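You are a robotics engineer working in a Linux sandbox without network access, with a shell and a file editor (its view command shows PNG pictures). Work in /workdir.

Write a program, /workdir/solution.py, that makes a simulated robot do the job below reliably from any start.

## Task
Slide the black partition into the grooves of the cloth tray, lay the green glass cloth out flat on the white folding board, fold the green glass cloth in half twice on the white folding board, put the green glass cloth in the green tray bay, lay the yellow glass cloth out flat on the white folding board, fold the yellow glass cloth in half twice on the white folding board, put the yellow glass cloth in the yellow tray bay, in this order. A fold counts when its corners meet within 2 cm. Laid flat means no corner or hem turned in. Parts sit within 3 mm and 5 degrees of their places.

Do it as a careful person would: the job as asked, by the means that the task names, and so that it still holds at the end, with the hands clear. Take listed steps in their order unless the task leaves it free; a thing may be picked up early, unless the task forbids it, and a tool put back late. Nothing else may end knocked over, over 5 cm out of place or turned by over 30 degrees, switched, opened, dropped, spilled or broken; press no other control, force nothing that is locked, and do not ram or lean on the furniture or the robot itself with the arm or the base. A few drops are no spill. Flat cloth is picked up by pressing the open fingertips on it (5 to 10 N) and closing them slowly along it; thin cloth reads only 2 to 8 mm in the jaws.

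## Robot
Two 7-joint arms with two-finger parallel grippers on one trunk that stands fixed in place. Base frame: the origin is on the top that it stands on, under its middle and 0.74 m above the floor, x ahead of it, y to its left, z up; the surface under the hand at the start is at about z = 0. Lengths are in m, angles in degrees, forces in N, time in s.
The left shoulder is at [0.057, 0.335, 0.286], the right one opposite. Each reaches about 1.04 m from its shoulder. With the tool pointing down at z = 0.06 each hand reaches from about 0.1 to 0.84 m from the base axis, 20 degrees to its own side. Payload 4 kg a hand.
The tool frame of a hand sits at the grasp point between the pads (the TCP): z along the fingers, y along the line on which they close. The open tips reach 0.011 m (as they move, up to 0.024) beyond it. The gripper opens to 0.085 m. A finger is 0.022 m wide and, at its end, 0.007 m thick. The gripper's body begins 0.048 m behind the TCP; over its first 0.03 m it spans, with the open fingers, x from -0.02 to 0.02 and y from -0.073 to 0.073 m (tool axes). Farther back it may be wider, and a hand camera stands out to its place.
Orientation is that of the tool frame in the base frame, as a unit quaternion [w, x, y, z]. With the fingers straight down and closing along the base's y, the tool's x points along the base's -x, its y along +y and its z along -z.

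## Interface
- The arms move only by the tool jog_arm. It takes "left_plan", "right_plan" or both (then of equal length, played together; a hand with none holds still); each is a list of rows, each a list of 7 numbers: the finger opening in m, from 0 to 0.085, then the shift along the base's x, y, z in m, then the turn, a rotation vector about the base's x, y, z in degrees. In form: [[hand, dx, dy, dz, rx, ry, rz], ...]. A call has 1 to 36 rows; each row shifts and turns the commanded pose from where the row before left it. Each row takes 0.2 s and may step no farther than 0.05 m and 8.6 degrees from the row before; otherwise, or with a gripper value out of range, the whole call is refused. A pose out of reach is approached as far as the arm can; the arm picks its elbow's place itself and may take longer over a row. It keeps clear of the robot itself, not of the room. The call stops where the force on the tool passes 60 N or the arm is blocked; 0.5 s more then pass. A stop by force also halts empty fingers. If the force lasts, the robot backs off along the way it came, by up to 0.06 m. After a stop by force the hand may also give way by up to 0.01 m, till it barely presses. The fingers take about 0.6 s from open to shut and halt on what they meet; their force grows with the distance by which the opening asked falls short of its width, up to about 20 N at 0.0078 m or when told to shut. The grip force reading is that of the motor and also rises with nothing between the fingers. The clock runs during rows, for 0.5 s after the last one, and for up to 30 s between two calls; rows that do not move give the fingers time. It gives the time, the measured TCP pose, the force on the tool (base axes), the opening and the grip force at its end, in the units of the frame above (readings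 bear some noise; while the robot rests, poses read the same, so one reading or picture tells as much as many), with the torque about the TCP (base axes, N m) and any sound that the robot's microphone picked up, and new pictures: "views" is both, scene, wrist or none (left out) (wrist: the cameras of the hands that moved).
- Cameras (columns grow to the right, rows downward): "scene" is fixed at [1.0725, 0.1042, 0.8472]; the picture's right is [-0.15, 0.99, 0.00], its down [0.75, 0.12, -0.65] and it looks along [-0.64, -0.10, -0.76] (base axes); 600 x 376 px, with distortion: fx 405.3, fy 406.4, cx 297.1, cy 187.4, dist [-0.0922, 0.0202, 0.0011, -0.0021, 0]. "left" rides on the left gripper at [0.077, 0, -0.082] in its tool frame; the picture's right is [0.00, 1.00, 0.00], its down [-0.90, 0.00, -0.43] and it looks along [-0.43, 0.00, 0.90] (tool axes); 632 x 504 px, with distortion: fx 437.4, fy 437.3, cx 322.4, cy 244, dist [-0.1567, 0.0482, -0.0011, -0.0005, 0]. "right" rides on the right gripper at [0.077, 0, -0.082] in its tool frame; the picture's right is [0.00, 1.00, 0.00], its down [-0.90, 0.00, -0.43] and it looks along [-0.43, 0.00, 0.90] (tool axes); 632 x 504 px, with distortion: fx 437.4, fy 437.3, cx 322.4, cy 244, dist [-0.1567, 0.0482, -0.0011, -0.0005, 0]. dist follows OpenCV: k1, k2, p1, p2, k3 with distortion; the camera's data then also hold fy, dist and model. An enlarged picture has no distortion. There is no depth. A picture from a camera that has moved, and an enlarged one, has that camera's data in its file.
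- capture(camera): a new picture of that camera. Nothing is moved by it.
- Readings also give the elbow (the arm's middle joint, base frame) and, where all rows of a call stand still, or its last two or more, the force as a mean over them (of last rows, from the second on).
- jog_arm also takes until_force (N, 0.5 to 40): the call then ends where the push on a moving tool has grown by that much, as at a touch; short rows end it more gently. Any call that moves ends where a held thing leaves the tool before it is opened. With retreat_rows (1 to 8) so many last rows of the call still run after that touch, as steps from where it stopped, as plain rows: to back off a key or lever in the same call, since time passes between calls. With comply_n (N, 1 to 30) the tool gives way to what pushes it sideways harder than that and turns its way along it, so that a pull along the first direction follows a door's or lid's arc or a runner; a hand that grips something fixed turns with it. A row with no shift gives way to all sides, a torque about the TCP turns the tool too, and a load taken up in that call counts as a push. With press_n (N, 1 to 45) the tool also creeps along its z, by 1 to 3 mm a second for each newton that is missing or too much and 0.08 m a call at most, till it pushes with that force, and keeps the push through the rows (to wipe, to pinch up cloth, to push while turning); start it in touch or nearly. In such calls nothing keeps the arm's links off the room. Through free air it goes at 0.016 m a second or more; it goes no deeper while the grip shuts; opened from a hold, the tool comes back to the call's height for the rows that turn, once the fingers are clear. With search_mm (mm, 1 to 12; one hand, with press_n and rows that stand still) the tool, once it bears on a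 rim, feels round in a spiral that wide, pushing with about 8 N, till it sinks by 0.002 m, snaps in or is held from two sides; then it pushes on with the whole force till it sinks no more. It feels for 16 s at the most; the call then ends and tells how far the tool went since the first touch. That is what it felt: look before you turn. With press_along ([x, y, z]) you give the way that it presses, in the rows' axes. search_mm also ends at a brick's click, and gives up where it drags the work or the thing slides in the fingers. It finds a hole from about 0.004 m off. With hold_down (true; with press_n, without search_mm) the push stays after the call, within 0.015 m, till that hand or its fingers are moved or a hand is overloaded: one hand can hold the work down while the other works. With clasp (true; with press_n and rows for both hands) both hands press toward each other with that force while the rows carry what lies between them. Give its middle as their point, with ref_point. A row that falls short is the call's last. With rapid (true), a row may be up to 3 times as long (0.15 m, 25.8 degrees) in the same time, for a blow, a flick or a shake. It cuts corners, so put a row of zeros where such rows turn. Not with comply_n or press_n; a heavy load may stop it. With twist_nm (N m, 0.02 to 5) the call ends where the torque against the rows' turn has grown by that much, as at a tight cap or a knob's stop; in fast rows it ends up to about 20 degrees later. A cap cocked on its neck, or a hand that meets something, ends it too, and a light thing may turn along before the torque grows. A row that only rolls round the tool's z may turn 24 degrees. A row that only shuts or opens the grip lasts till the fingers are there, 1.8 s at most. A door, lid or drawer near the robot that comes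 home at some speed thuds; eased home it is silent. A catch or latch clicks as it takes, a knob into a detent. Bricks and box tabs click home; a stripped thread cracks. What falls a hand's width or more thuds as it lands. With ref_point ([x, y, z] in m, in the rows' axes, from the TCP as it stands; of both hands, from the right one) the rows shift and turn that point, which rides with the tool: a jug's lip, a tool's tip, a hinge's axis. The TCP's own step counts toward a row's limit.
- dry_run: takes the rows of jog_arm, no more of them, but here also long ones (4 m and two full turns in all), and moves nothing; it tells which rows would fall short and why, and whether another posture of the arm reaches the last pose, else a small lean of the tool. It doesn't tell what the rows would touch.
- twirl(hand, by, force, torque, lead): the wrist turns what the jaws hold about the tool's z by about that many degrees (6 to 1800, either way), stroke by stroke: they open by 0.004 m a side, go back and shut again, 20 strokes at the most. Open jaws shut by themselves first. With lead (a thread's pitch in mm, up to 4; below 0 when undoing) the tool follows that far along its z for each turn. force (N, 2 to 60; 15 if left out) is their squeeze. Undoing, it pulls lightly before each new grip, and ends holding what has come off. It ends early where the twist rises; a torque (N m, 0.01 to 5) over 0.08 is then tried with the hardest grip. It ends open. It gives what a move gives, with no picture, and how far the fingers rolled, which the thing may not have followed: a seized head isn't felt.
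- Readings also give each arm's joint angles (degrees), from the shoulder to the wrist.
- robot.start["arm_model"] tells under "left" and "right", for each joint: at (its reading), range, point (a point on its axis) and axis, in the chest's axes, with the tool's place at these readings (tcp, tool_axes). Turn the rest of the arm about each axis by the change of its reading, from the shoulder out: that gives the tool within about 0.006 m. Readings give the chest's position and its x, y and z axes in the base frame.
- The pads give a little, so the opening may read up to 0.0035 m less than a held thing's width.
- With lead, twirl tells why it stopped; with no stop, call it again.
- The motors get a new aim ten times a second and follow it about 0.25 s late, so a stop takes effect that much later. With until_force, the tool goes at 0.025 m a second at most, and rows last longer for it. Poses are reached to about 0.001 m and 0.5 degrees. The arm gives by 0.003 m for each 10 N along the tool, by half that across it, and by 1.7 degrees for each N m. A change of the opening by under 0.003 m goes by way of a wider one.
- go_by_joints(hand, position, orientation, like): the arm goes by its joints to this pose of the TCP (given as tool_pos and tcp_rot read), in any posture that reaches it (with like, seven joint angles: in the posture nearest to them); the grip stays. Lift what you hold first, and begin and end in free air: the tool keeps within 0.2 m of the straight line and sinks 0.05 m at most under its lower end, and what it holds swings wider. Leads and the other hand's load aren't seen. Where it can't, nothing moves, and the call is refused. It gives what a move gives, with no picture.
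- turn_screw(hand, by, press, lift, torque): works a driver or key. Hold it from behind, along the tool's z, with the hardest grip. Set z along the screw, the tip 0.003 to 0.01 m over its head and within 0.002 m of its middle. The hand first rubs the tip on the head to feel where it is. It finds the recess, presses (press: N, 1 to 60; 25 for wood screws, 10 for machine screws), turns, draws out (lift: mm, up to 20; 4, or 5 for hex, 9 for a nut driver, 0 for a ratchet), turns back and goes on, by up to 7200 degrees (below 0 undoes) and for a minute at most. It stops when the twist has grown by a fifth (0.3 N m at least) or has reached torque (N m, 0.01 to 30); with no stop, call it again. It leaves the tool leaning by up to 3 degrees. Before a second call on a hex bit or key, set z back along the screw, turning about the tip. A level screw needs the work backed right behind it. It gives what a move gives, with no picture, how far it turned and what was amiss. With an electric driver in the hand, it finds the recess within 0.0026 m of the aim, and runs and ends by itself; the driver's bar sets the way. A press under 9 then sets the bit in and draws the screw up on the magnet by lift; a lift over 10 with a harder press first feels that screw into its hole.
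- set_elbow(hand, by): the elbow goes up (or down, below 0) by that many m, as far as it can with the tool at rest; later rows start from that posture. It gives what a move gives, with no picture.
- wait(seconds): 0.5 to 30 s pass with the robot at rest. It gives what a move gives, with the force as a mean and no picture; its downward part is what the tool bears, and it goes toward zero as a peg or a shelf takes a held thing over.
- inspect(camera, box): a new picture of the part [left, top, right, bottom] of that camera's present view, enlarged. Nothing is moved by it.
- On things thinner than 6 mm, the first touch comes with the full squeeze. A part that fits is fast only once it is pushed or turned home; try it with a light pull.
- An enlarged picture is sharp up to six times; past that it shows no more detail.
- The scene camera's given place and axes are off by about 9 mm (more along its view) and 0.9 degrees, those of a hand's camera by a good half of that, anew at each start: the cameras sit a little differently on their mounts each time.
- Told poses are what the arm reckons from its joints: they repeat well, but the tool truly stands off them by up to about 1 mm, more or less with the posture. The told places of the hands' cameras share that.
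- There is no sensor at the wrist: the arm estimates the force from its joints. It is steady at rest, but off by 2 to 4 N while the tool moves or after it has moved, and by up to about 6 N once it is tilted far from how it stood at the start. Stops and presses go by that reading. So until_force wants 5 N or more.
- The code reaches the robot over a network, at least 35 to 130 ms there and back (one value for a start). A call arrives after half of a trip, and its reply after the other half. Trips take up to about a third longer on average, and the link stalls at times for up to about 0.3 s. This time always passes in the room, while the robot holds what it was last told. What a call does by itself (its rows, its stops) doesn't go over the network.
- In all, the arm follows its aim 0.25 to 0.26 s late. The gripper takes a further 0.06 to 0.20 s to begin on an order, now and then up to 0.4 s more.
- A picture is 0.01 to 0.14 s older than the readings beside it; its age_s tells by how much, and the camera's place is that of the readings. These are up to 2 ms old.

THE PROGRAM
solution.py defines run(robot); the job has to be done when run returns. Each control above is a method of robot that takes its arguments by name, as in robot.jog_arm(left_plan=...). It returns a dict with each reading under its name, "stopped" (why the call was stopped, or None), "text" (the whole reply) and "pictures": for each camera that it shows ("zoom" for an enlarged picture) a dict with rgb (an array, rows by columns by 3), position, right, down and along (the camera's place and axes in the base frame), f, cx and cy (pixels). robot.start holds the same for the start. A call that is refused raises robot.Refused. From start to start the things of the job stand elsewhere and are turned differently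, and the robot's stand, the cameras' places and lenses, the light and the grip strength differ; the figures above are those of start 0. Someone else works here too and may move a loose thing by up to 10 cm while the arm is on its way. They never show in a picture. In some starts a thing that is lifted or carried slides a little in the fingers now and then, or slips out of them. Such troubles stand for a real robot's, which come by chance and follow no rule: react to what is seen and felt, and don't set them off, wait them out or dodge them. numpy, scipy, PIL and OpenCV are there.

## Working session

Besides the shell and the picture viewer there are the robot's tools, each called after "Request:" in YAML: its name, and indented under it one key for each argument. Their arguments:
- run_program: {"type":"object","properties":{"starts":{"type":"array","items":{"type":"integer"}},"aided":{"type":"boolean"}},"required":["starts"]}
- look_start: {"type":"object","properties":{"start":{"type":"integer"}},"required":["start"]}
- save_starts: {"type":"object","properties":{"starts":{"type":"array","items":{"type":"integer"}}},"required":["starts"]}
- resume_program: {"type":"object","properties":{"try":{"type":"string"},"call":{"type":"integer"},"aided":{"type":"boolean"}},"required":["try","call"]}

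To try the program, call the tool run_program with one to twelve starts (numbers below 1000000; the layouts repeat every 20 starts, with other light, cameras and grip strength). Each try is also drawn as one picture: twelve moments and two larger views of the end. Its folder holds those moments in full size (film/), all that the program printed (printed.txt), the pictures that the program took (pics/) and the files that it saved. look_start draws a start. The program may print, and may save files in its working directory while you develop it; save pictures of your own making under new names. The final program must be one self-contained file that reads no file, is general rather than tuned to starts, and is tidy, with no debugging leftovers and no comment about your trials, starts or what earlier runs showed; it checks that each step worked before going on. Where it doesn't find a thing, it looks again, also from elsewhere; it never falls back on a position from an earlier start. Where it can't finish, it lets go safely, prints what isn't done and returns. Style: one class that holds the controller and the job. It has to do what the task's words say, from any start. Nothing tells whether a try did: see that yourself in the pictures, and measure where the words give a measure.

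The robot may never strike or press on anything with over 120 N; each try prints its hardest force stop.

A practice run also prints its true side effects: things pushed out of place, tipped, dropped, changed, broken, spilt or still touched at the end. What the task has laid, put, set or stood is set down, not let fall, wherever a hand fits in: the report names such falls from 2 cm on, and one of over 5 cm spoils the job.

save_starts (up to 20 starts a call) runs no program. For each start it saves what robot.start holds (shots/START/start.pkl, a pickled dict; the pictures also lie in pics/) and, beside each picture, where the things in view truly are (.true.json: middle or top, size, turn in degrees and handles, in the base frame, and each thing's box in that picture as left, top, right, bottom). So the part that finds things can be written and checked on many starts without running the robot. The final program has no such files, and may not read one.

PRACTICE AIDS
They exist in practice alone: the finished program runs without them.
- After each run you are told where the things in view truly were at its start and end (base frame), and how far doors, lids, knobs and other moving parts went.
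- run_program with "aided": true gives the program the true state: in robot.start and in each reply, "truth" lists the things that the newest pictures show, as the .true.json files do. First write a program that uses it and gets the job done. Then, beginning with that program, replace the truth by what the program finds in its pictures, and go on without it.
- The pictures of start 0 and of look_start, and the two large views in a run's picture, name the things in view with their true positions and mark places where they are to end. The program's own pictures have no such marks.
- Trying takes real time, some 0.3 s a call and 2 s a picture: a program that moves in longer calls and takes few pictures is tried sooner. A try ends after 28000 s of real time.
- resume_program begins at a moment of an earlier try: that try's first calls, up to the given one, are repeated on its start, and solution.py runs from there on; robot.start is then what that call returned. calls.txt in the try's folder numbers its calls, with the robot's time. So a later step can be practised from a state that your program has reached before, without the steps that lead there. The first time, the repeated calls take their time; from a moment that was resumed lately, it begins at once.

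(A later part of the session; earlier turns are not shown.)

```bash
cd /workdir/dev; wc -l p[0-9]_*.py hooks.py; cat build.sh rb.sh; ls
```

```text
  110 p0_head.py
  134 p1_motion.py
  284 p2_see.py
  200 p3_part.py
  161 p4_clothsee.py
  142 p5_clothmove.py
  196 p6_flat.py
  184 p7_fold.py
   43 p8_job.py
  131 hooks.py
 1585 total
#!/bin/bash
cd /workdir; cat dev/p[0-9]_*.py dev/hooks.py dev/$1.py > solution.py; python3 -m py_compile solution.py; date
#!/bin/bash
cd /workdir; cat dev/p[0-9]_*.py dev/hooks.py dev/resume_state.py dev/$1.py > solution.py; python3 -m py_compile solution.py; date
base.py
build.sh
cal_test.py
cs.py
ds.py
ds_033_035.pkl
e1.py
e10.py
e11.py
e12.py
e13.py
e14.py
e15.py
e16.py
e17.py
e18.py
e19.py
e2.py
e20.py
e21.py
e22.py
e23.py
e24.py
e25.py
e26.py
e27.py
e28.py
e3.py
e4.py
e5.py
e6.py
e7.py
e8.py
e9.py
ed.py
feat.pkl
feat.py
fold_view.py
h.py
heaps.py
holdcases.pkl
hooks.py
kin.py
last.sh
lib.py
merit.py
mont.py
old033
old046
old048
old050
old_p5.txt
old_p6_035.txt
p0_head.py
p1_motion.py
p2_see.py
p3_part.py
p4_clothsee.py
p5_clothmove.py
p6_flat.py
p7_fold.py
p8_job.py
pick.py
pics_at.py
pinches.py
pl.py
r1.py
r10.py
r2.py
r3.py
r4.py
r5.py
r6.py
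r7.py
r8.py
r9.py
rb.sh
resume_state.py
run_final.txt
says.sh
show.sh
sl.sh
sol_e26.py
state.py
t.py
t1.py
t10.py
t11.py
t12.py
t13.py
t14.py
t15.py
t2.py
t3.py
t4.py
t5.py
t6.py
t7.py
t8.py
t9.py
tags.py
tags2.py
v.sh
vis.py
```

```bash
cd /workdir/dev; cat p0_head.py p1_motion.py
```

```text
"""Fits the partition into the cloth tray, then lays out, folds and stores two glass cloths."""
import contextlib
import itertools
from types import SimpleNamespace

import cv2
import numpy as np
from scipy.ndimage import gaussian_filter1d, minimum_filter1d
from scipy.optimize import least_squares
from scipy.spatial.transform import Rotation

HANDS = ("left", "right")
SIDE = {"left": 1, "right": -1}
OTHER = {"left": "right", "right": "left"}
UP = np.array([0.0, 0.0, 1.0])
FINGERS_DOWN = Rotation.from_quat([0, 1, 0, 0])

OPEN = 0.085                                  # widest opening of the jaws
CAMERA = np.array([0.077, 0.0, -0.082])       # a hand's camera in its tool frame
WRIST = 0.3095                                # from the wrist's centre to the TCP
REACH = (0.3, 0.705)                          # nearest and farthest that the wrist is sent from its shoulder
YAW_RANGE = (-5.0, 275.0)                     # turns that suit the left wrist; mirrored for the right
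REST_JOINTS = np.array([-45, 15, -45, 112, 12, 60, 80])
GIVE = 0.0003                                 # m for each N along the tool

BOARD = (0.346, 0.356, 0.005)                 # size along its x and y, height of its top
TRAY = (0.38, 0.2, 0.036)
TRAY_FLOOR, TRAY_WALL = 0.004, 0.004
BAY_OFFSET = 0.094                            # from the grooves to the middle of a bay
LABEL = (0.16, 0.17)                          # the coloured floor of a bay
PARTITION = (0.003, 0.19, 0.06)
STAND = (0.03, 0.04)
CLOTH = 0.274                                 # side of a cloth
BITE = 0.052                                  # opening from which cloth is pinched up
PATIENCE = 2000                               # s of the robot's clock after which no cloth is laid out anew
TABLE = (0.05, 0.85, -0.6, 0.75)              # where things are looked for: x from, to, y from, to


class ClothJob:
    """The two-arm controller, its picture processing and the job."""

    def __init__(self, robot):
        self.robot = robot
        self.now = robot.start
        self.grip = {h: float(np.clip(self.now[h + "_opening"], 0, OPEN)) for h in HANDS}
        self.pressed = {h: 0.0 for h in HANDS}
        self.load = {h: None for h in HANDS}
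        self.mount = {camera: np.zeros(6) for camera in (*HANDS, "scene")}
        self.shoulder = {h: np.add(self.now["chest position"], robot.start["arm_model"][h]["point"][1]) for h in HANDS}
        self.board = self.tray = self.stand = self.edge = None
        self.overseen, self.misses = False, 0

    # ---------------------------------------------------------------- geometry

    @staticmethod
    def unit(v):
        return np.asarray(v, float) / max(np.linalg.norm(v), 1e-9)

    @staticmethod
    def way(degrees):
        """Level unit vector with this heading."""
        return np.array([np.cos(np.radians(degrees)), np.sin(np.radians(degrees))])

    @staticmethod
    def heading(v):
        return float(np.degrees(np.arctan2(v[1], v[0])))

    @staticmethod
    def wrap(degrees, period=360.0):
        return (degrees + period / 2) % period - period / 2

    @classmethod
    def at(cls, frame, x, y, z=None):
        """Base position of a point given in a level frame (x, y, heading)."""
        xy = np.array(frame[:2]) + x * cls.way(frame[2]) + y * cls.way(frame[2] + 90)
        return xy if z is None else np.append(xy, z)

    @classmethod
    def rectangle(cls, frame, size, z=None):
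        """The corners, counterclockwise, of a level rectangle round a frame."""
        return np.array([cls.at(frame, sx * size[0] / 2, sy * size[1] / 2, z) for sx, sy in ((1, -1), (1, 1), (-1, 1), (-1, -1))])

    @classmethod
    def within(cls, frame, points):
        """Level base positions expressed in a frame (x, y, heading)."""
        d = np.asarray(points)[..., :2] - frame[:2]
        return np.stack([d @ cls.way(frame[2]), d @ cls.way(frame[2] + 90)], -1)

    @staticmethod
    def pose(position, yaw, lean=(0.0, 0.0)):
        """A tool pose: position, turn about the vertical, and the degrees by which the fingers lean to x and y."""
        return np.array([*position, yaw, *lean], float)

    @staticmethod
    def attitude(pose):
        lean = Rotation.from_rotvec([pose[5], -pose[4], 0], degrees=True)
        return lean * Rotation.from_euler("z", pose[3], degrees=True) * FINGERS_DOWN

    @classmethod
    def as_pose(cls, position, attitude, rough_yaw):
        along = attitude.apply(UP)
        lean = cls.unit(along[:2]) * np.degrees(np.arctan2(np.hypot(*along[:2]), -along[2]))
        upright = Rotation.from_rotvec([lean[1], -lean[0], 0], degrees=True).inv() * attitude
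        return cls.pose(position, rough_yaw + cls.wrap(cls.heading(upright.apply([-1, 0, 0])) - rough_yaw), lean)

    @staticmethod
    def tip_length(opening):
        """How far the fingertips reach beyond the TCP."""
        return 0.0248 - 1.9 * opening ** 2

    # ---------------------------------------------------------------- moving

    def where(self, hand):
        """The measured pose, its yaw unwound by the readings of the wrist's two rolling joints."""
        (w, x, y, z), joints = self.now[hand + "_tcp_rot"], self.now[hand + "_joint angles"]
        rough = SIDE[hand] * (160 - joints[4] - joints[6])
        return self.as_pose(self.now[hand + "_tool_pos"], Rotation.from_quat([x, y, z, w]), rough)

    def force(self, hand):
        return np.array(self.now[hand + "_ft_force"], float)

    def holds(self, hand):
        return self.grip[hand] == 0 and self.now[hand + "_opening"] > 0.0014

    def is_at(self, hand, pose):
        now = self.where(hand)
        return np.linalg.norm(now[:3] - pose[:3]) < 0.008 and (self.attitude(now) * self.attitude(pose).inv()).magnitude() < 0.08

    def yaws(self, hand, yaw, period=180.0):
        """The yaws that this wrist can take and that equal this one but for whole periods."""
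        options = self.wrap(yaw, period) + period * np.arange(-3, 4)
        return [y for y in options if YAW_RANGE[0] <= SIDE[hand] * y <= YAW_RANGE[1]]

    def stretch(self, hand, pose):
        """Distance from the shoulder to the wrist at this pose."""
        return np.linalg.norm(pose[:3] - WRIST * self.attitude(pose).apply(UP) - self.shoulder[hand])

    def in_reach(self, hand, pose, way=None):
        """This pose, leaned (in line with the shoulder, or along a given line) as far as the reach demands."""
        outward = self.unit(pose[:2] - self.shoulder[hand][:2])
        way = outward if way is None else way * np.sign(way @ outward + 1e-9)
        pose = pose.copy()
        while self.stretch(hand, pose) > REACH[1] and np.hypot(*pose[4:]) < 50:
            pose[4:] += way
        while self.stretch(hand, pose) < REACH[0] and pose[4:] @ way > -30:
            pose[4:] -= way
        return pose

    def tips(self, hand):
        """Where the fingertips are."""
        pose = self.where(hand)
        return pose[:3] + self.tip_length(self.grip[hand]) * self.attitude(pose).apply(UP)

    def by_tips(self, hand, tips, yaw, lean=(0.0, 0.0), way=None):
        """The pose, in reach, that brings the lowest edge of the fingertips to this place."""
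        length = self.tip_length(self.grip[hand])
        pose = self.in_reach(hand, self.pose(tips + length * UP, yaw, lean), way)
        across, _, along = self.attitude(pose).as_matrix().T
        pose[:3] = tips - length * along + 0.01 * abs(across[2]) * UP
        return pose

    def jog(self, plans, **options):
        """Plays rows of any number; tells whether all of them ran."""
        for first in range(0, len(next(iter(plans.values()))), 36):
            rows = {h + "_plan": np.array(plan[first:first + 36], float).tolist() for h, plan in plans.items()}
            self.now = self.robot.jog_arm(**rows, **options)
            if self.now["stopped"]:
                return False
        return True

    def move(self, routes, step=0.045, turn=8.0, rest=0, **options):
        """Takes one or both hands through their lists of poses, in step with each other; tells whether they got there."""
        last = {h: self.where(h) for h in routes}
        for h in routes:
            last[h][:3] += GIVE * self.pressed[h] * self.attitude(last[h]).apply(UP)
            self.pressed[h] = 0.0
        plans = {h: [] for h in routes}
        for goals in zip(*routes.values()):
            legs = {h: goal - last[h] for h, goal in zip(routes, goals)}
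            count = max(max(np.linalg.norm(d[:3]) / step, (abs(d[3]) + np.hypot(*d[4:])) / turn) for d in legs.values())
            count = max(1, int(np.ceil(count)))
            for h, leg in legs.items():
                for _ in range(count):
                    goal = last[h] + leg / count
                    roll = (self.attitude(goal) * self.attitude(last[h]).inv()).as_rotvec(degrees=True)
                    plans[h].append([self.grip[h], *leg[:3] / count, *roll])
                    last[h] = goal
        for h in routes:
            plans[h] += [[self.grip[h]] + [0] * 6] * rest
        return self.jog(plans, **options) and all(self.is_at(h, route[-1]) for h, route in routes.items())

    def travel(self, goals, height=0.16, rest=1):
        """Brings empty hands to these poses, clear of all that is on the table; an idle hand goes aside meanwhile."""
        idle = [h for h in HANDS if h not in goals and not self.load[h]]
        aside = {h: self.rest_pose(h) for h in idle if not self.is_at(h, self.rest_pose(h))}
        arrived = self.cross_over({**aside, **goals}, height, rest)
        strayed = [h for h, goal in goals.items() if not (arrived or self.is_at(h, goal))]
        for h in idle + strayed:
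            self.straighten(h)
        return not strayed or self.cross_over(goals, height, rest)

    def cross_over(self, goals, height, rest):
        """Takes the hands up to this height, across, and down to their goals."""
        routes = {}
        for h, goal in goals.items():
            rise, over = self.where(h), goal.copy()
            rise[2], over[2] = max(rise[2], height), max(over[2], height)
            routes[h] = [self.in_reach(h, rise), self.in_reach(h, over), goal]
        for k in (2, 0):
            if all(np.allclose(r[k], r[1] if k else self.where(h), atol=1e-3) for h, r in routes.items()):
                routes = {h: r[:k] + r[k + 1:] for h, r in routes.items()}
        return (not routes or self.move(routes, step=0.07, turn=15.0, rest=rest, rapid=True)
                or self.move({h: [goal] for h, goal in goals.items()}, rest=rest))

    def park(self):
        self.travel({}, rest=0)

    def rest_pose(self, hand):
        return self.pose((0.36, SIDE[hand] * 0.42, 0.26), SIDE[hand] * 90)

    def straighten(self, hand):
        """Puts an empty arm right, at rest, if its elbow has sunk or swung inward, or if its joints have wound up."""
        pose, elbow = self.rest_pose(hand), self.now[hand + "_elbow"]
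        if SIDE[hand] * elbow[1] < 0.27 or elbow[2] < 0.65:
            self.now = self.robot.set_elbow(hand=hand, by=0.2)
        if self.is_at(hand, pose) and np.all(np.abs(self.now[hand + "_joint angles"] - REST_JOINTS) < (75, 60, 75, 60, 75, 55, 90)):
            return
        x, y, z, w = self.attitude(pose).as_quat()
        with contextlib.suppress(self.robot.Refused):
            self.now = self.robot.go_by_joints(hand=hand, position=pose[:3].tolist(), orientation=[w, x, y, z], like=REST_JOINTS.tolist())

    def set_grip(self, hands, opening, rows=2):
        for h in hands:
            self.grip[h] = opening
        self.jog({h: [[opening] + [0] * 6] * rows for h in hands})

    def lift(self, hands, by, step=0.025, **options):
        return self.move({h: [self.where(h) + [0, 0, by, 0, 0, 0]] for h in hands}, step=step, **options)

    def let_go(self, hands, opening):
        self.set_grip(hands, opening)
        self.load.update({h: None for h in hands})
        self.lift(hands, 0.07)
```

```bash
cd /workdir/dev; cat p7_fold.py p8_job.py
```

```text
    # ---------------------------------------------------------------- folding

    def points(self, seen):
        """The very tips of a four-sided outline, in the order that square() has."""
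        tips, found = self.square(seen)[0], []
        for k, tip in enumerate(tips):
            out = self.unit(self.unit(tip - tips[k - 1]) + self.unit(tip - tips[(k + 1) % 4]))
            found.append(seen.ring[np.argmax(seen.ring @ out - (np.linalg.norm(seen.ring - tip, axis=1) > 0.03))] + 0.0028 * out)
        return np.array(found)

    def has_shape(self, seen, shares, slack):
        """Whether the outline fills a rectangle with these shares of the cloth's side, as it does when the layers' corners meet."""
        sides = np.sort(cv2.minAreaRect(seen.ring.astype(np.float32))[1])
        return np.all(np.abs(sides - CLOTH * np.array(shares)) < slack) and seen.cover * CLOTH ** 2 > 0.8 * sides.prod()

    def pull_apart(self, seen, ends, by):
        """Presses on the cloth just inside these two places of its outline, the left one first, and draws each out so far."""
        way = self.unit(ends[0] - ends[1])
        spots = {h: SimpleNamespace(place=end - SIDE[h] * 0.035 * way, yaw=SIDE[h] * 90) for h, end in zip(HANDS, ends)}
        if self.land(spots, 0.0, seen):
            self.press({h: SIDE[h] * way * by for h in HANDS}, 2 + int(by / 0.005), 10)
            self.lift(HANDS, 0.04)

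    def square_up(self, seen):
        """Stretches a flat cloth that lies askew along its shorter diagonal; tells whether it needed that."""
        tips = self.points(seen)
        short, long = sorted((tips[[1, 3]], tips[[2, 0]]), key=lambda ends: np.linalg.norm(ends[0] - ends[1]))
        short_by = np.linalg.norm(long[0] - long[1]) - np.linalg.norm(short[0] - short[1])
        if short_by > 0.007:
            self.pull_apart(seen, short, min(0.0045 + short_by / 2, 0.018))
        return short_by > 0.007

    def shift(self, seen, way, place, turn):
        """Presses on the folded cloth at two spots along this way, and slides it to this place of the board, turning it so far."""
        spot = self.spot("left", self.square(seen)[0].mean(0), way, then=turn)
        if not self.land({"left": spot}, 0.08, seen):
            return False
        self.press({"left": self.at(self.board, *place) - spot.place}, 14, 5, turn=turn)
        self.lift(["left"], 0.05)
        return True

    def lift_ridge(self, seen, line, yaws, inset, **pinching):
        """Pinches the cloth at both ends of a line (x, y, heading) and lifts it until its halves slope down to either side."""
        local = self.within(line, seen.ring)
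        crossing = local[np.argsort(np.abs(local[:, 1]))[:48], 0]
        ends = {h: np.median(crossing[SIDE[h] * (crossing - crossing.mean()) >= 0]) - SIDE[h] * inset for h in HANDS}
        spots = {h: SimpleNamespace(place=self.at(line, ends[h], 0), yaw=line[2] + yaw, stay=np.zeros(2)) for h, yaw in zip(HANDS, yaws)}
        return self.pinch(spots, seen, **pinching) and self.lift(HANDS, 0.03, rest=1)

    def lay_doubled(self, y, tilt):
        """Lifts the ridge until both halves hang together, and lays them down with the spine toward the robot."""
        middle, apart = np.mean([self.tips(h)[:2] for h in HANDS], 0), (self.tips("left") - self.tips("right"))[:2]
        turn = self.wrap(self.board[2] + 90 - self.heading(apart))
        stations = [self.together(HANDS, middle + gone * (self.at(self.board, 0.13, y) - middle), 0.165, gone * turn, wider=gone * 0.003)
                    for gone in np.linspace(0, 1, 2 + int(abs(turn) / 14))]
        if not (self.carry(stations, step=0.03) and self.draw_over_edge(HANDS, CLOTH / 2, (0.0, y), 0.014, tilt)):
            return False
        self.slip_off(HANDS)
        return True

    def slip_off(self, hands):
        """Opens the fingers and draws them off the spine along their length, so that they don't roll it."""
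        self.set_grip(hands, 0.022)
        self.load.update({h: None for h in hands})
        self.move({h: [self.in_reach(h, self.backed(self.where(h), 0.06))] for h in hands}, step=0.02)

    def fold_once(self, seen):
        """Pinches a ridge across the middle of the flat cloth and, if its corners are then going to meet, doubles it."""
        tips = self.points(seen)
        left, right = tips[[1, 2]].mean(0), tips[[0, 3]].mean(0)
        line = np.array([*(left + right) / 2, self.heading(left - right)])
        return (self.lift_ridge(seen, line, (0, -180), 0.011, gathered=0.006, force=9)
                and all(np.linalg.norm(self.mismatch(h, seen.colour, SIDE[h] * self.way(line[2]))) < 0.013 for h in HANDS)
                and self.lay_doubled(0.0, 30))

    def fold_twice(self, seen):
        """Doubles the doubled cloth in the same way; one that is rucked up or lies astray is only set straight."""
        tips = self.points(seen)
        line = np.array([*tips[:2].mean(0), self.heading(tips[1] - tips[0]) - 90])
        ends = np.array([tips[1:3].mean(0), tips[[0, 3]].mean(0)])
        slack = CLOTH - np.linalg.norm(ends[0] - ends[1])
        if slack > 0.01:
            self.pull_apart(seen, ends, slack / 2 + 0.005)
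            return False
        if abs(line[2] - self.board[2]) > 12 or np.linalg.norm(self.within(self.board, line) - (0.115, 0)) > 0.035:
            self.shift(seen, self.way(line[2] + 90), (0.05, 0), self.board[2] - line[2])
            return False
        return (self.lift_ridge(seen, line, (180, -180), 0.023, opening=0.058, gathered=0.009, force=12, lead=0.02)
                and self.now["left_opening"] > 0.003 and np.linalg.norm(self.mismatch("left", seen.colour, self.way(line[2]))) < 0.014
                and self.lay_doubled(-0.06, 40))

    def fold_up(self, colour):
        """One go at laying the cloth out and folding it twice; gives the folded cloth as seen, or None."""
        seen = self.lay_flat(colour)
        if self.square_up(seen):
            seen = self.find_cloth(colour)
        if not (self.has_shape(seen, (1, 1), 0.04) and self.fold_once(seen)):
            return None
        seen = self.find_cloth(colour, (0.05, 0))
        for _ in range(7):
            if not self.has_shape(seen, (0.53, 0.88), (0.022, 0.06)):
                break
            folded = self.fold_twice(seen)
            self.put_down()
            seen = self.find_cloth(colour, (0.05, -0.06 * folded))
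        return seen if self.has_shape(seen, (0.5, 0.5), 0.04) else None

    # ---------------------------------------------------------------- storing

    def bay(self, colour):
        """The frame of this colour's bay; its y points away from the board."""
        return np.array([*self.at(self.tray, BAY_OFFSET if colour == "green" else -BAY_OFFSET, 0), self.wrap(self.tray[2], 180)])

    def before_bay(self, colour):
        """The place of the board from which a cloth is drawn into its bay."""
        return np.clip(self.within(self.board, self.bay(colour))[0], -0.085, 0.085), 0.03

    def turn_to_tray(self, seen):
        """Slides the folded cloth in front of its bay, turning its spine from the robot to the tray."""
        tips = self.square(seen)[0]
        spine = self.heading(tips[2] + tips[3] - tips[0] - tips[1])
        return self.shift(seen, self.way(spine + 45), self.before_bay(seen.colour), self.wrap(self.board[2] + 90 - spine))

    def slide_into_bay(self, seen):
        """Pinches a pleat in the folded cloth's spine, which faces the tray, and draws the cloth over the wall into its bay.

        Tells whether it got as far as the wall."""
        tips = self.square(seen)[0]
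        inward = self.unit(tips[0] + tips[3] - tips[1] - tips[2])
        spot = self.spot("left", tips[1:3].mean(0) + 0.016 * inward, self.way(self.heading(inward) + 90), stay=False)
        if not (self.pinch({"left": spot}, seen, opening=0.046, gathered=0.014, force=12) and self.now["left_opening"] > 0.0031):
            self.put_down()
            return False
        self.follow_tray()
        bay = self.bay(seen.colour)
        turn = self.wrap(bay[2] - 90 - self.heading(inward))
        path = ((-0.17, 0.04), (-0.135, 0.058), (-0.05, 0.058), (0.02, 0.035), (0.072, 0.022), (0.066, 0.01))
        self.carry([self.together(["left"], self.at(bay, 0, y), z, turn) for y, z in path], step=0.02)
        got = self.within(bay, self.tips("left"))[1]
        self.spread_pleat()
        return got > -0.05

    def spread_pleat(self):
        """Presses the pleat down and opens the fingers, which draws it flat again."""
        self.press({"left": np.zeros(2)}, 4, 5, self.load["left"].opening)
        self.load["left"] = None
        self.lift(["left"], 0.08)

    def is_on_wall(self, colour):
        """Whether some of the cloth lies on the wall between its bay and the board."""
        bay = self.bay(colour)
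        pic = self.view("left", self.at(bay, 0, -TRAY[1] / 2), 0.3, 180)
        wall = self.at(bay, np.linspace(-0.08, 0.08, 80)[:, None, None], np.linspace(0.001, 0.003, 5)[:, None] - TRAY[1] / 2)
        return self.coloured(self.sample(pic, wall, TRAY[2]), colour).mean() > 0.1

    def draw_in(self, colour):
        """Presses on a cloth that lies partly in its bay and draws it farther in."""
        bay, self.grip["left"] = self.bay(colour), 0.06
        down = self.by_tips("left", self.at(bay, 0, -0.045, TRAY_FLOOR + 0.01), bay[2] + 90)
        if self.travel({"left": down + [0, 0, 0.07, 0, 0, 0]}):
            self.move({"left": [down]}, step=0.005, until_force=6)
            self.press({"left": 0.03 * self.way(bay[2] + 90)}, 4)
            self.lift(["left"], 0.08)

    def store(self, seen):
        """Puts the folded cloth into its bay; tells whether it is seen to lie there."""
        colour, turned = seen.colour, False
        self.follow_tray()
        for _ in range(6):
            if not turned:
                turned = self.turn_to_tray(seen)
            elif self.slide_into_bay(seen):
                break
            seen = self.find_cloth(colour, self.before_bay(colour))
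            if not self.has_shape(seen, (0.5, 0.5), 0.045):
                return False
        else:
            return False
        for _ in range(5):
            if not self.is_on_wall(colour):
                return True
            self.draw_in(colour)
        return False

    # ---------------------------------------------------------------- the job

    def free_hands(self):
        """Sets down whatever the hands hold."""
        for h in HANDS:
            if self.load[h] and not self.load[h].cloth:
                self.set_plate_down(h)
        self.put_down()

    def persist(self, step, tries, failure):
        """Repeats a step until it tells that it worked."""
        for _ in range(tries):
            worked = False
            with contextlib.suppress(self.robot.Refused):
                worked = step()
            self.free_hands()
            if worked:
                return
        raise RuntimeError(failure)

    def do_cloth(self, colour):
        def attempt():
            seen = self.fold_up(colour)
            return seen is not None and self.store(seen)

        self.persist(attempt, 10, "the %s cloth could not be folded and stored" % colour)

    def work(self):
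        """Does the job; where it can't, it lets go and says what is left."""
        left = ["fitting the partition", "the green cloth", "the yellow cloth"]
        try:
            self.persist(self.calibrate, 3, "the board and the tray could not be measured")
            self.persist(self.fit_partition, 6, "the partition did not go into the grooves")
            for colour in ("green", "yellow"):
                del left[0]
                self.do_cloth(colour)
            left.clear()
        except RuntimeError as trouble:
            print("Stopped: %s." % trouble)
        finally:
            self.free_hands()
            self.park()
            print("Not done: %s." % ", ".join(left) if left else "The partition is fitted and both cloths lie folded in their bays.")
```

```bash
cd /workdir/dev; cat p4_clothsee.py p5_clothmove.py
```

```text
    # ---------------------------------------------------------------- seeing a cloth

    def surface(self, xy):
        """Height of the board or the table at this place."""
        return BOARD[2] if np.all(np.abs(self.within(self.board, xy)) < np.array(BOARD[:2]) / 2) else 0.0

    @staticmethod
    def filled(polygon, box, cell, shape):
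        """The cells of a map that this polygon covers."""
        return cv2.fillPoly(np.zeros(shape, np.uint8), [np.int32(np.round((np.array(polygon) - [box[0], box[2]])[:, ::-1] / cell))], 1) > 0

    def cloth_map(self, pic, colour, box, z, cell):
        """Maps of where the picture shows this cloth, and of where it could show it; the tray is left out."""
        image, shown = self.top_view(pic, box, z, cell)
        shown &= ~self.filled(self.rectangle(self.tray, TRAY), box, cell, shown.shape)
        return self.coloured(image, colour) & shown, shown

    def outline(self, pic, colour, z=BOARD[2] + 0.0015):
        """The cloth's outline, counterclockwise with a point every millimetre; None where it is not seen."""
        cell = 0.001
        mask = self.cloth_map(pic, colour, TABLE, z, cell)[0].astype(np.uint8)
        mask = cv2.morphologyEx(mask, cv2.MORPH_OPEN, cv2.getStructuringElement(cv2.MORPH_CROSS, (3, 3)))
        contour = max(cv2.findContours(mask, cv2.RETR_EXTERNAL, cv2.CHAIN_APPROX_NONE)[0], key=cv2.contourArea, default=None)
        if contour is None or cv2.contourArea(contour) * cell ** 2 < 0.003:
            return None
        ring = gaussian_filter1d(contour[:, 0, ::-1] * cell + [TABLE[0], TABLE[2]], 1.0, axis=0, mode="wrap")
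        ring = ring if cv2.contourArea(ring.astype(np.float32), True) > 0 else ring[::-1]
        ring = np.vstack([ring, ring[:1]])
        run = np.append(0, np.cumsum(np.linalg.norm(np.diff(ring, axis=0), axis=1)))
        return np.stack([np.interp(np.arange(0, run[-1], 0.001), run, c) for c in ring.T], 1)

    @staticmethod
    def cross(a, b):
        return a[..., 0] * b[..., 1] - a[..., 1] * b[..., 0]

    @classmethod
    def straight_run(cls, points, slack):
        """How many of these points keep near a straight line."""
        for count in range(12, len(points), 3):
            if np.abs(cls.cross(points[:count] - points[0], cls.unit(points[count] - points[0]))).max() > slack + 0.02 * count / 1000:
                return count - 3
        return len(points)

    @classmethod
    def corners(cls, ring):
        """The outline's corners: tip, the way in, both legs (ways and straight lengths), angle and bluntness."""
        ahead, behind = np.roll(ring, -12, 0) - ring, np.roll(ring, 12, 0) - ring
        angles = np.degrees(np.arctan2(cls.cross(ahead, behind), np.sum(ahead * behind, 1))) % 360
        found = []
        for k in np.flatnonzero((angles < 140) & (angles == minimum_filter1d(angles, 21, mode="wrap"))):
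            sides = [ring[(k + sense * np.arange(3, min(320, len(ring) // 2))) % len(ring)] for sense in (1, -1)]
            lengths = np.array([cls.straight_run(side, 0.0015) for side in sides])
            ends = [side[:min(length, 30)] for side, length in zip(sides, lengths)]
            legs = np.array([cls.unit(end[len(end) // 2:].mean(0) - end[:len(end) // 2].mean(0)) for end in ends])
            if cls.cross(*legs) < 0.2:
                continue
            tip = ends[0].mean(0) + legs[0] * cls.cross(ends[1].mean(0) - ends[0].mean(0), legs[1]) / cls.cross(*legs)
            found.append(SimpleNamespace(tip=tip, inward=cls.unit(legs.sum(0)), legs=legs, lengths=(lengths + 3) / 1000, index=k,
                                         angle=np.degrees(np.arccos(legs[0] @ legs[1])), blunt=np.linalg.norm(ring - tip, axis=1).min()))
        for corner in found:
            corner.merit = (np.exp(-((corner.angle - 88) / 20) ** 2) * np.exp(-(max(corner.blunt - 0.002, 0) / 0.002) ** 2)
                            * np.sqrt(min(corner.lengths.min(), 0.06) / 0.06))
        return sorted(found, key=lambda corner: -corner.merit)

    @classmethod
    def quad(cls, ring):
        """For a four-sided outline: where its sides meet (counterclockwise), and how far the cloth falls short of each place."""
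        box = cv2.boxPoints(cv2.minAreaRect(ring.astype(np.float32)))
        tips = []
        for k in np.sort([np.linalg.norm(ring - corner, axis=1).argmin() for corner in box]):
            sides = [ring[(k + sense * np.arange(18, 60)) % len(ring)] for sense in (1, -1)]
            legs = [cls.unit(side[21:].mean(0) - side[:21].mean(0)) for side in sides]
            tips.append(sides[0].mean(0) + legs[0] * cls.cross(sides[1].mean(0) - sides[0].mean(0), legs[1]) / max(cls.cross(*legs), 0.5))
        return np.array(tips), np.array([np.linalg.norm(ring - tip, axis=1).min() for tip in tips])

    @staticmethod
    def cover(ring):
        """The share of a whole cloth's area that lies within this outline."""
        return cv2.contourArea(ring.astype(np.float32)) / CLOTH ** 2

    def in_view(self, pic, points, margin=0.006):
        """Which of these places the picture shows together with their surroundings."""
        around = np.asarray(points)[:, None] + margin * np.array([[1, 0], [0, 1], [-1, 0], [0, -1]])
        return self.unhidden(pic, self.project(pic, np.concatenate([around, np.full_like(around[..., :1], BOARD[2])], -1))).all(1)

    def relief(self, pic, corner):
        """How unevenly the cloth is lit just inside a corner; a single flat layer is lit evenly."""
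        steps = np.arange(0.005, 0.05, 0.002)
        patch = corner.tip + steps[:, None, None] * corner.legs[0] + steps[:, None] * corner.legs[1]
        green = self.sample(pic, patch, BOARD[2] + 0.0015)[..., 1]
        return cv2.GaussianBlur(np.log(green + 5), (0, 0), 1.2).std()

    def sample(self, pic, places, z):
        """The picture's colours at a grid of level places."""
        pixels = self.project(pic, np.concatenate([places, np.full_like(places[..., :1], z)], -1))
        return cv2.remap(pic["rgb"], pixels, None, cv2.INTER_LINEAR).astype(np.float32)

    def sight(self, pic, colour, centre):
        """What a picture shows of the cloth near this place: its outline, its corners, and whether that is all of it."""
        ring = self.outline(pic, colour, self.surface(centre) + 0.0015)
        if ring is None:
            return None
        corners = [c for c in self.corners(ring) if self.in_view(pic, [c.tip], 0.012)[0]]
        for corner in corners:
            corner.relief = self.relief(pic, corner)
        return SimpleNamespace(colour=colour, ring=ring, centre=(ring.min(0) + ring.max(0)) / 2, cover=self.cover(ring),
                               corners=corners, whole=self.in_view(pic, ring).all())

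    def find_cloth(self, colour, laid=None):
        """Looks at the whole cloth with a hand's camera; laid is the place of the board at which it was left, if known."""
        ring, seen = self.outline(self.picture("scene"), colour) if laid is None else self.at(self.board, *laid)[None], None
        for _ in range(4):
            if ring is None:
                ring = self.search(lambda pic: self.outline(pic, colour), colour + " cloth")
            near = (ring.min(0) + ring.max(0)) / 2
            if seen is None and laid is None and np.abs(self.within(self.board, near)).max() < 0.1:
                near = self.board[:2]
            on_board = self.within(self.board, near)[1] > -BOARD[1] / 2
            hand, height, slant = ("left", 0.5 if laid is None else 0.42, 18) if on_board else ("right", 0.38, 17)
            seen = self.sight(self.view(hand, near, height, SIDE[hand] * 5, slant), colour, near)
            if seen and seen.whole:
                break
            ring = seen.ring if seen else None
        if seen is None:
            raise RuntimeError("the %s cloth was not found" % colour)
        return seen

    def overlook(self, holder, colour):
        """Looks at the cloth that this hand holds on the board: with the scene camera, or else with the other hand's."""
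        if self.overseen:
            self.park()
            pic = self.close_up(self.board, (0.42, 0.46))
        else:
            free = OTHER[holder]
            watch = self.pose((0, 0, 0), SIDE[free] * 90, (0, -SIDE[free] * 42))
            watch[:3] = self.at(self.board, 0.04, SIDE[free] * 0.28, 0.38) - self.attitude(watch).apply(CAMERA)
            self.grip[free] = OPEN
            self.travel({free: watch}, rest=2)
            pic = self.picture(free)
        return self.sight(pic, colour, self.board[:2]) or SimpleNamespace(corners=[])

    def agreement(self, hand, place, seen):
        """The share of the surroundings of this place that the hand's camera shows as they were seen before."""
        box = (place[0] - 0.06, place[0] + 0.06, place[1] - 0.06, place[1] + 0.06)
        mask, shown = self.cloth_map(self.picture(hand), seen.colour, box, self.surface(place) + 0.0015, 0.002)
        expected = self.filled(seen.ring, box, 0.002, mask.shape) & shown
        return (mask & expected).sum() / max((mask | expected).sum(), 1)

    def mismatch(self, hand, colour, outward):
        """By how much the two corners beside the ridge that this hand holds will miss each other: along their hem and across it."""
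        frame, pic = np.array([*self.tips(hand)[:2], self.heading(outward)]), self.picture(hand)
        grid = np.stack(np.meshgrid(np.arange(0.055, 0.16, 0.001), np.arange(-0.05, 0.06, 0.001), indexing="ij"), -1)
        corners = []
        for side in (1, -1):
            colours = self.sample(pic, self.at(frame, grid[..., 1:], side * grid[..., :1]), BOARD[2] + 0.003)
            cells = grid[cv2.erode(np.uint8(self.coloured(colours, colour)), np.ones((3, 3))) > 0]
            if not len(cells):
                return np.full(2, CLOTH)
            corners.append(cells[cells.sum(1) > cells.sum(1).max() - 0.01].mean(0))
        return corners[0] - corners[1]

    # ---------------------------------------------------------------- handling a cloth

    def spot(self, hand, place, way, stay=True, then=0.0):
        """A place at which a hand closes along this way, with a yaw that leaves room for a turn by so much.

        With stay, the finger to which the way points stays where it lands and the other comes to it."""
        options = self.wrap(self.heading(way) - 90, 180) + 180 * np.arange(-2, 3)
        yaw = min(options, key=lambda option: max(abs(SIDE[hand] * y - 145) for y in (option, option + then)))
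        return SimpleNamespace(place=place, yaw=yaw, stay=self.unit(way) * stay)

    def lean_at(self, hand, spot):
        """How far the hand has to lean to reach this spot with both fingertips."""
        return np.hypot(*self.by_tips(hand, np.append(spot.place, 0.005), spot.yaw, way=self.way(spot.yaw))[4:])

    def has_room(self, hand, spot, opening=BITE):
        """Whether the hand reaches this spot and its fingers, so far open, come down clear of the tray and the stand."""
        span = spot.place + np.linspace(-1, 1, 7)[:, None] * (opening / 2 + 0.015) * self.way(spot.yaw + 90)
        gaps = [(np.abs(self.within(frame, span)) - np.array(size[:2]) / 2).max(1).min()
                for frame, size in ((self.tray, TRAY), (self.stand, STAND)) if frame is not None]
        return self.lean_at(hand, spot) < 28 and min(gaps) > 0.016 and spot.place[0] > 0.17 and SIDE[hand] * spot.place[1] > -0.22

    def splay(self, places):
        """For hands at these places, the leans that keep their wrists and cameras apart; of two close ones the left stays upright."""
        middle = np.mean(list(places.values()), 0)
        half = max(np.linalg.norm(middle - place) for place in places.values())
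        return {h: self.unit(middle - place) * np.clip(320 * (0.1 - half), 0, 18) * (1 - SIDE[h] * (half < 0.06)) for h, place in places.items()}

    def touching(self, spots):
        """The poses in which the fingertips nearly touch at these spots."""
        leans = self.splay({h: spot.place for h, spot in spots.items()})
        if len(spots) == 2 and spots["left"].place[1] - spots["right"].place[1] < 0.1:
            near = min(spots, key=lambda h: spots[h].place[0])
            way = self.way(spots[near].yaw)
            leans[near] = max(np.linalg.norm(leans[near]), 12) * way * np.sign(way @ (spots[near].place - self.shoulder[near][:2]))
        return {h: self.by_tips(h, np.append(spot.place, self.surface(spot.place) + 0.004), spot.yaw, leans[h], self.way(spot.yaw))
                for h, spot in spots.items()}

    def land(self, spots, opening, seen):
        """Brings the fingertips down to their spots, unless the cloth turns out not to lie as it was seen."""
        self.grip.update({h: opening for h in spots})
        down = self.touching(spots)
        return (self.travel({h: pose + [0, 0, 0.055, 0, 0, 0] for h, pose in down.items()}, height=0.1, rest=2)
                and all(self.agreement(h, spot.place, seen) > 0.5 for h, spot in spots.items())
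                and (self.move({h: [pose] for h, pose in down.items()}, step=0.025) or not self.now["stopped"]))

    def press(self, drifts, rows, force=6.0, opening=None, turn=0.0):
        """Presses the fingertips down; then, over so many rows, each hand drifts and turns so far and the jaws go to this opening.

        Closing jaws start slowly, which gives flat cloth the time to buckle."""
        plans = {}
        for h, drift in drifts.items():
            change = 0.0 if opening is None else opening - self.grip[h]
            gone = np.linspace(0, 1, rows + 1) ** (1.35 if change < 0 else 1)
            plans[h] = [[self.grip[h]] + [0] * 6] * 4 + [[self.grip[h] + change * share, *np.multiply(drift, step), 0, 0, 0, turn * step]
                                                         for share, step in zip(gone[1:], np.diff(gone))]
            self.grip[h], self.pressed[h] = max(self.grip[h] + change, 0.0), force
        self.jog(plans, press_n=force)

    def pinch(self, spots, seen, opening=BITE, gathered=0.016, rows=5, force=7.5, lead=0.0):
        """Pinches cloth up: gathers it to a ridge of this width while pressing, eases off, and shuts on the ridge.

        With lead, the right hand first gathers so much alone, which raises all layers under the left one."""
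        if not (all(self.has_room(h, spot, opening) for h, spot in spots.items()) and self.land(spots, opening, seen)):
            return False
        if lead:
            self.press({"right": np.zeros(2)}, 4, force, opening - lead)
        self.press({h: spot.stay * (opening - gathered) / 2 for h, spot in spots.items()}, rows, force, gathered)
        self.lift(spots, 0.0016)
        self.set_grip(spots, 0.0, 1)
        for h, spot in spots.items():
            self.load[h] = SimpleNamespace(cloth=True, opening=opening, stay=spot.stay @ self.way(spot.yaw + 90))
        self.lift(spots, 0.02, step=0.01)
        caught = all(self.now[h + "_opening"] > 0.00155 for h in spots)
        self.misses = 0 if caught else self.misses + 1
        return caught

    def inward(self, hand):
        """The way from a pinching hand to the finger that stayed; nothing if both moved."""
        return self.load[hand].stay * self.way(self.where(hand)[3] + 90)

    def put_down(self, hands=HANDS):
        """Sets pinched cloth down and opens the fingers while they press, which draws the ridge flat again.

        The fingers come down slanting inward, so that the loose tip is wiped outward and not under."""
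        hands = [h for h in hands if self.load[h]]
        if not hands:
            return
        if max(self.tips(h)[2] for h in hands) > 0.07:
            if not any(self.holds(h) for h in hands):
                return self.let_go(hands, 0.03)
            self.carry([self.together(hands, self.at(self.board, -0.05, 0), 0.035)], step=0.025)
        inward = {h: self.inward(h) for h in hands}
        spots = {h: SimpleNamespace(place=self.tips(h)[:2] + 0.02 * inward[h], yaw=self.where(h)[3]) for h in hands}
        self.move({h: [pose] for h, pose in self.touching(spots).items()}, step=0.012)
        opening = max(self.load[h].opening for h in hands) + 0.004
        self.press({h: -inward[h] * (opening / 2 + 0.023) for h in hands}, 4, opening=opening)
        self.load.update({h: None for h in hands})
        self.lift(hands, 0.06)

    def together(self, hands, middle, z, turn=0.0, tilt=(0.0, 0.0), wider=0.0):
        """Poses that take the hands as one: the middle of their fingertips to this place, turned about it and tilted."""
        centre = np.mean([self.tips(h)[:2] for h in hands], 0)
        arms = {h: self.tips(h)[:2] - centre for h in hands}
        places = {h: middle + self.way(self.heading(arm) + turn) * (np.linalg.norm(arm) + wider / 2) for h, arm in arms.items()}
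        tilting, poses = Rotation.from_rotvec([tilt[1], -tilt[0], 0], degrees=True), {}
        for h, lean in self.splay(places).items():
            pose = self.pose((0, 0, 0), self.where(h)[3] + turn, lean)
            pose = self.as_pose(pose[:3], tilting * self.attitude(pose), pose[3])
            poses[h] = self.by_tips(h, np.append(places[h], z), pose[3], pose[4:])
        return poses

    def carry(self, stations, **options):
        """Takes the hands through these stations; tells whether nothing stopped them and they still hold the cloth."""
        self.move({h: [station[h] for station in stations] for h in stations[0]}, **options)
        return all(self.holds(h) for h in stations[0]) and ("until_force" in options or not self.now["stopped"])

    def hang(self, hands, place, z, turn=0.0):
        """Lifts the cloth off and brings it over this place."""
        start = np.mean([self.tips(h)[:2] for h in hands], 0)
        return self.carry([self.together(hands, start + (place - start) * gone, z * high, turn * gone)
                           for gone, high in ((0.1, 0.5), (0.3, 0.9), (0.65, 1), (1, 1))], step=0.035, rest=1)

    def drape(self, hands, end, z, tilt=0.0):
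        """Trails the hanging cloth down until the fingertips are at this place and height."""
        start = np.mean([self.tips(h) for h in hands], 0)
        back = self.unit(start[:2] - end)
        return self.carry([self.together(hands, start[:2] + (end - start[:2]) * gone, z + (start[2] - z) * high, 0, back * tilt * gone)
                           for gone, high in ((0.27, 0.8), (0.55, 0.54), (0.82, 0.23), (1, 0))], step=0.025)

    def draw_over_edge(self, hands, length, end, z, tilt=0.0):
        """Lets the end of the hanging cloth down past the table's far edge and draws the cloth back over it.

        The edge wipes the trailing corners straight. The fingertips end at this (x, y) of the board."""
        if self.edge is None:
            return self.drape(hands, self.at(self.board, *end), z, tilt)
        start = self.within(self.board, np.mean([self.tips(h) for h in hands], 0))
        beyond = self.edge + 0.025 + 0.12 * length
        path = [(beyond, length + 0.03), (beyond, 0.6 * length), (self.edge - 0.25 * length, 0.4 * length),
                (self.edge - 0.7 * length, max(0.22 * length, z)), (end[0], z)]
        return self.carry([self.together(hands, self.at(self.board, x, np.interp(x, (end[0], beyond), (end[1], start[1]))), height,
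                                         tilt=tilt * self.way(self.board[2])) for x, height in path], step=0.028)
```

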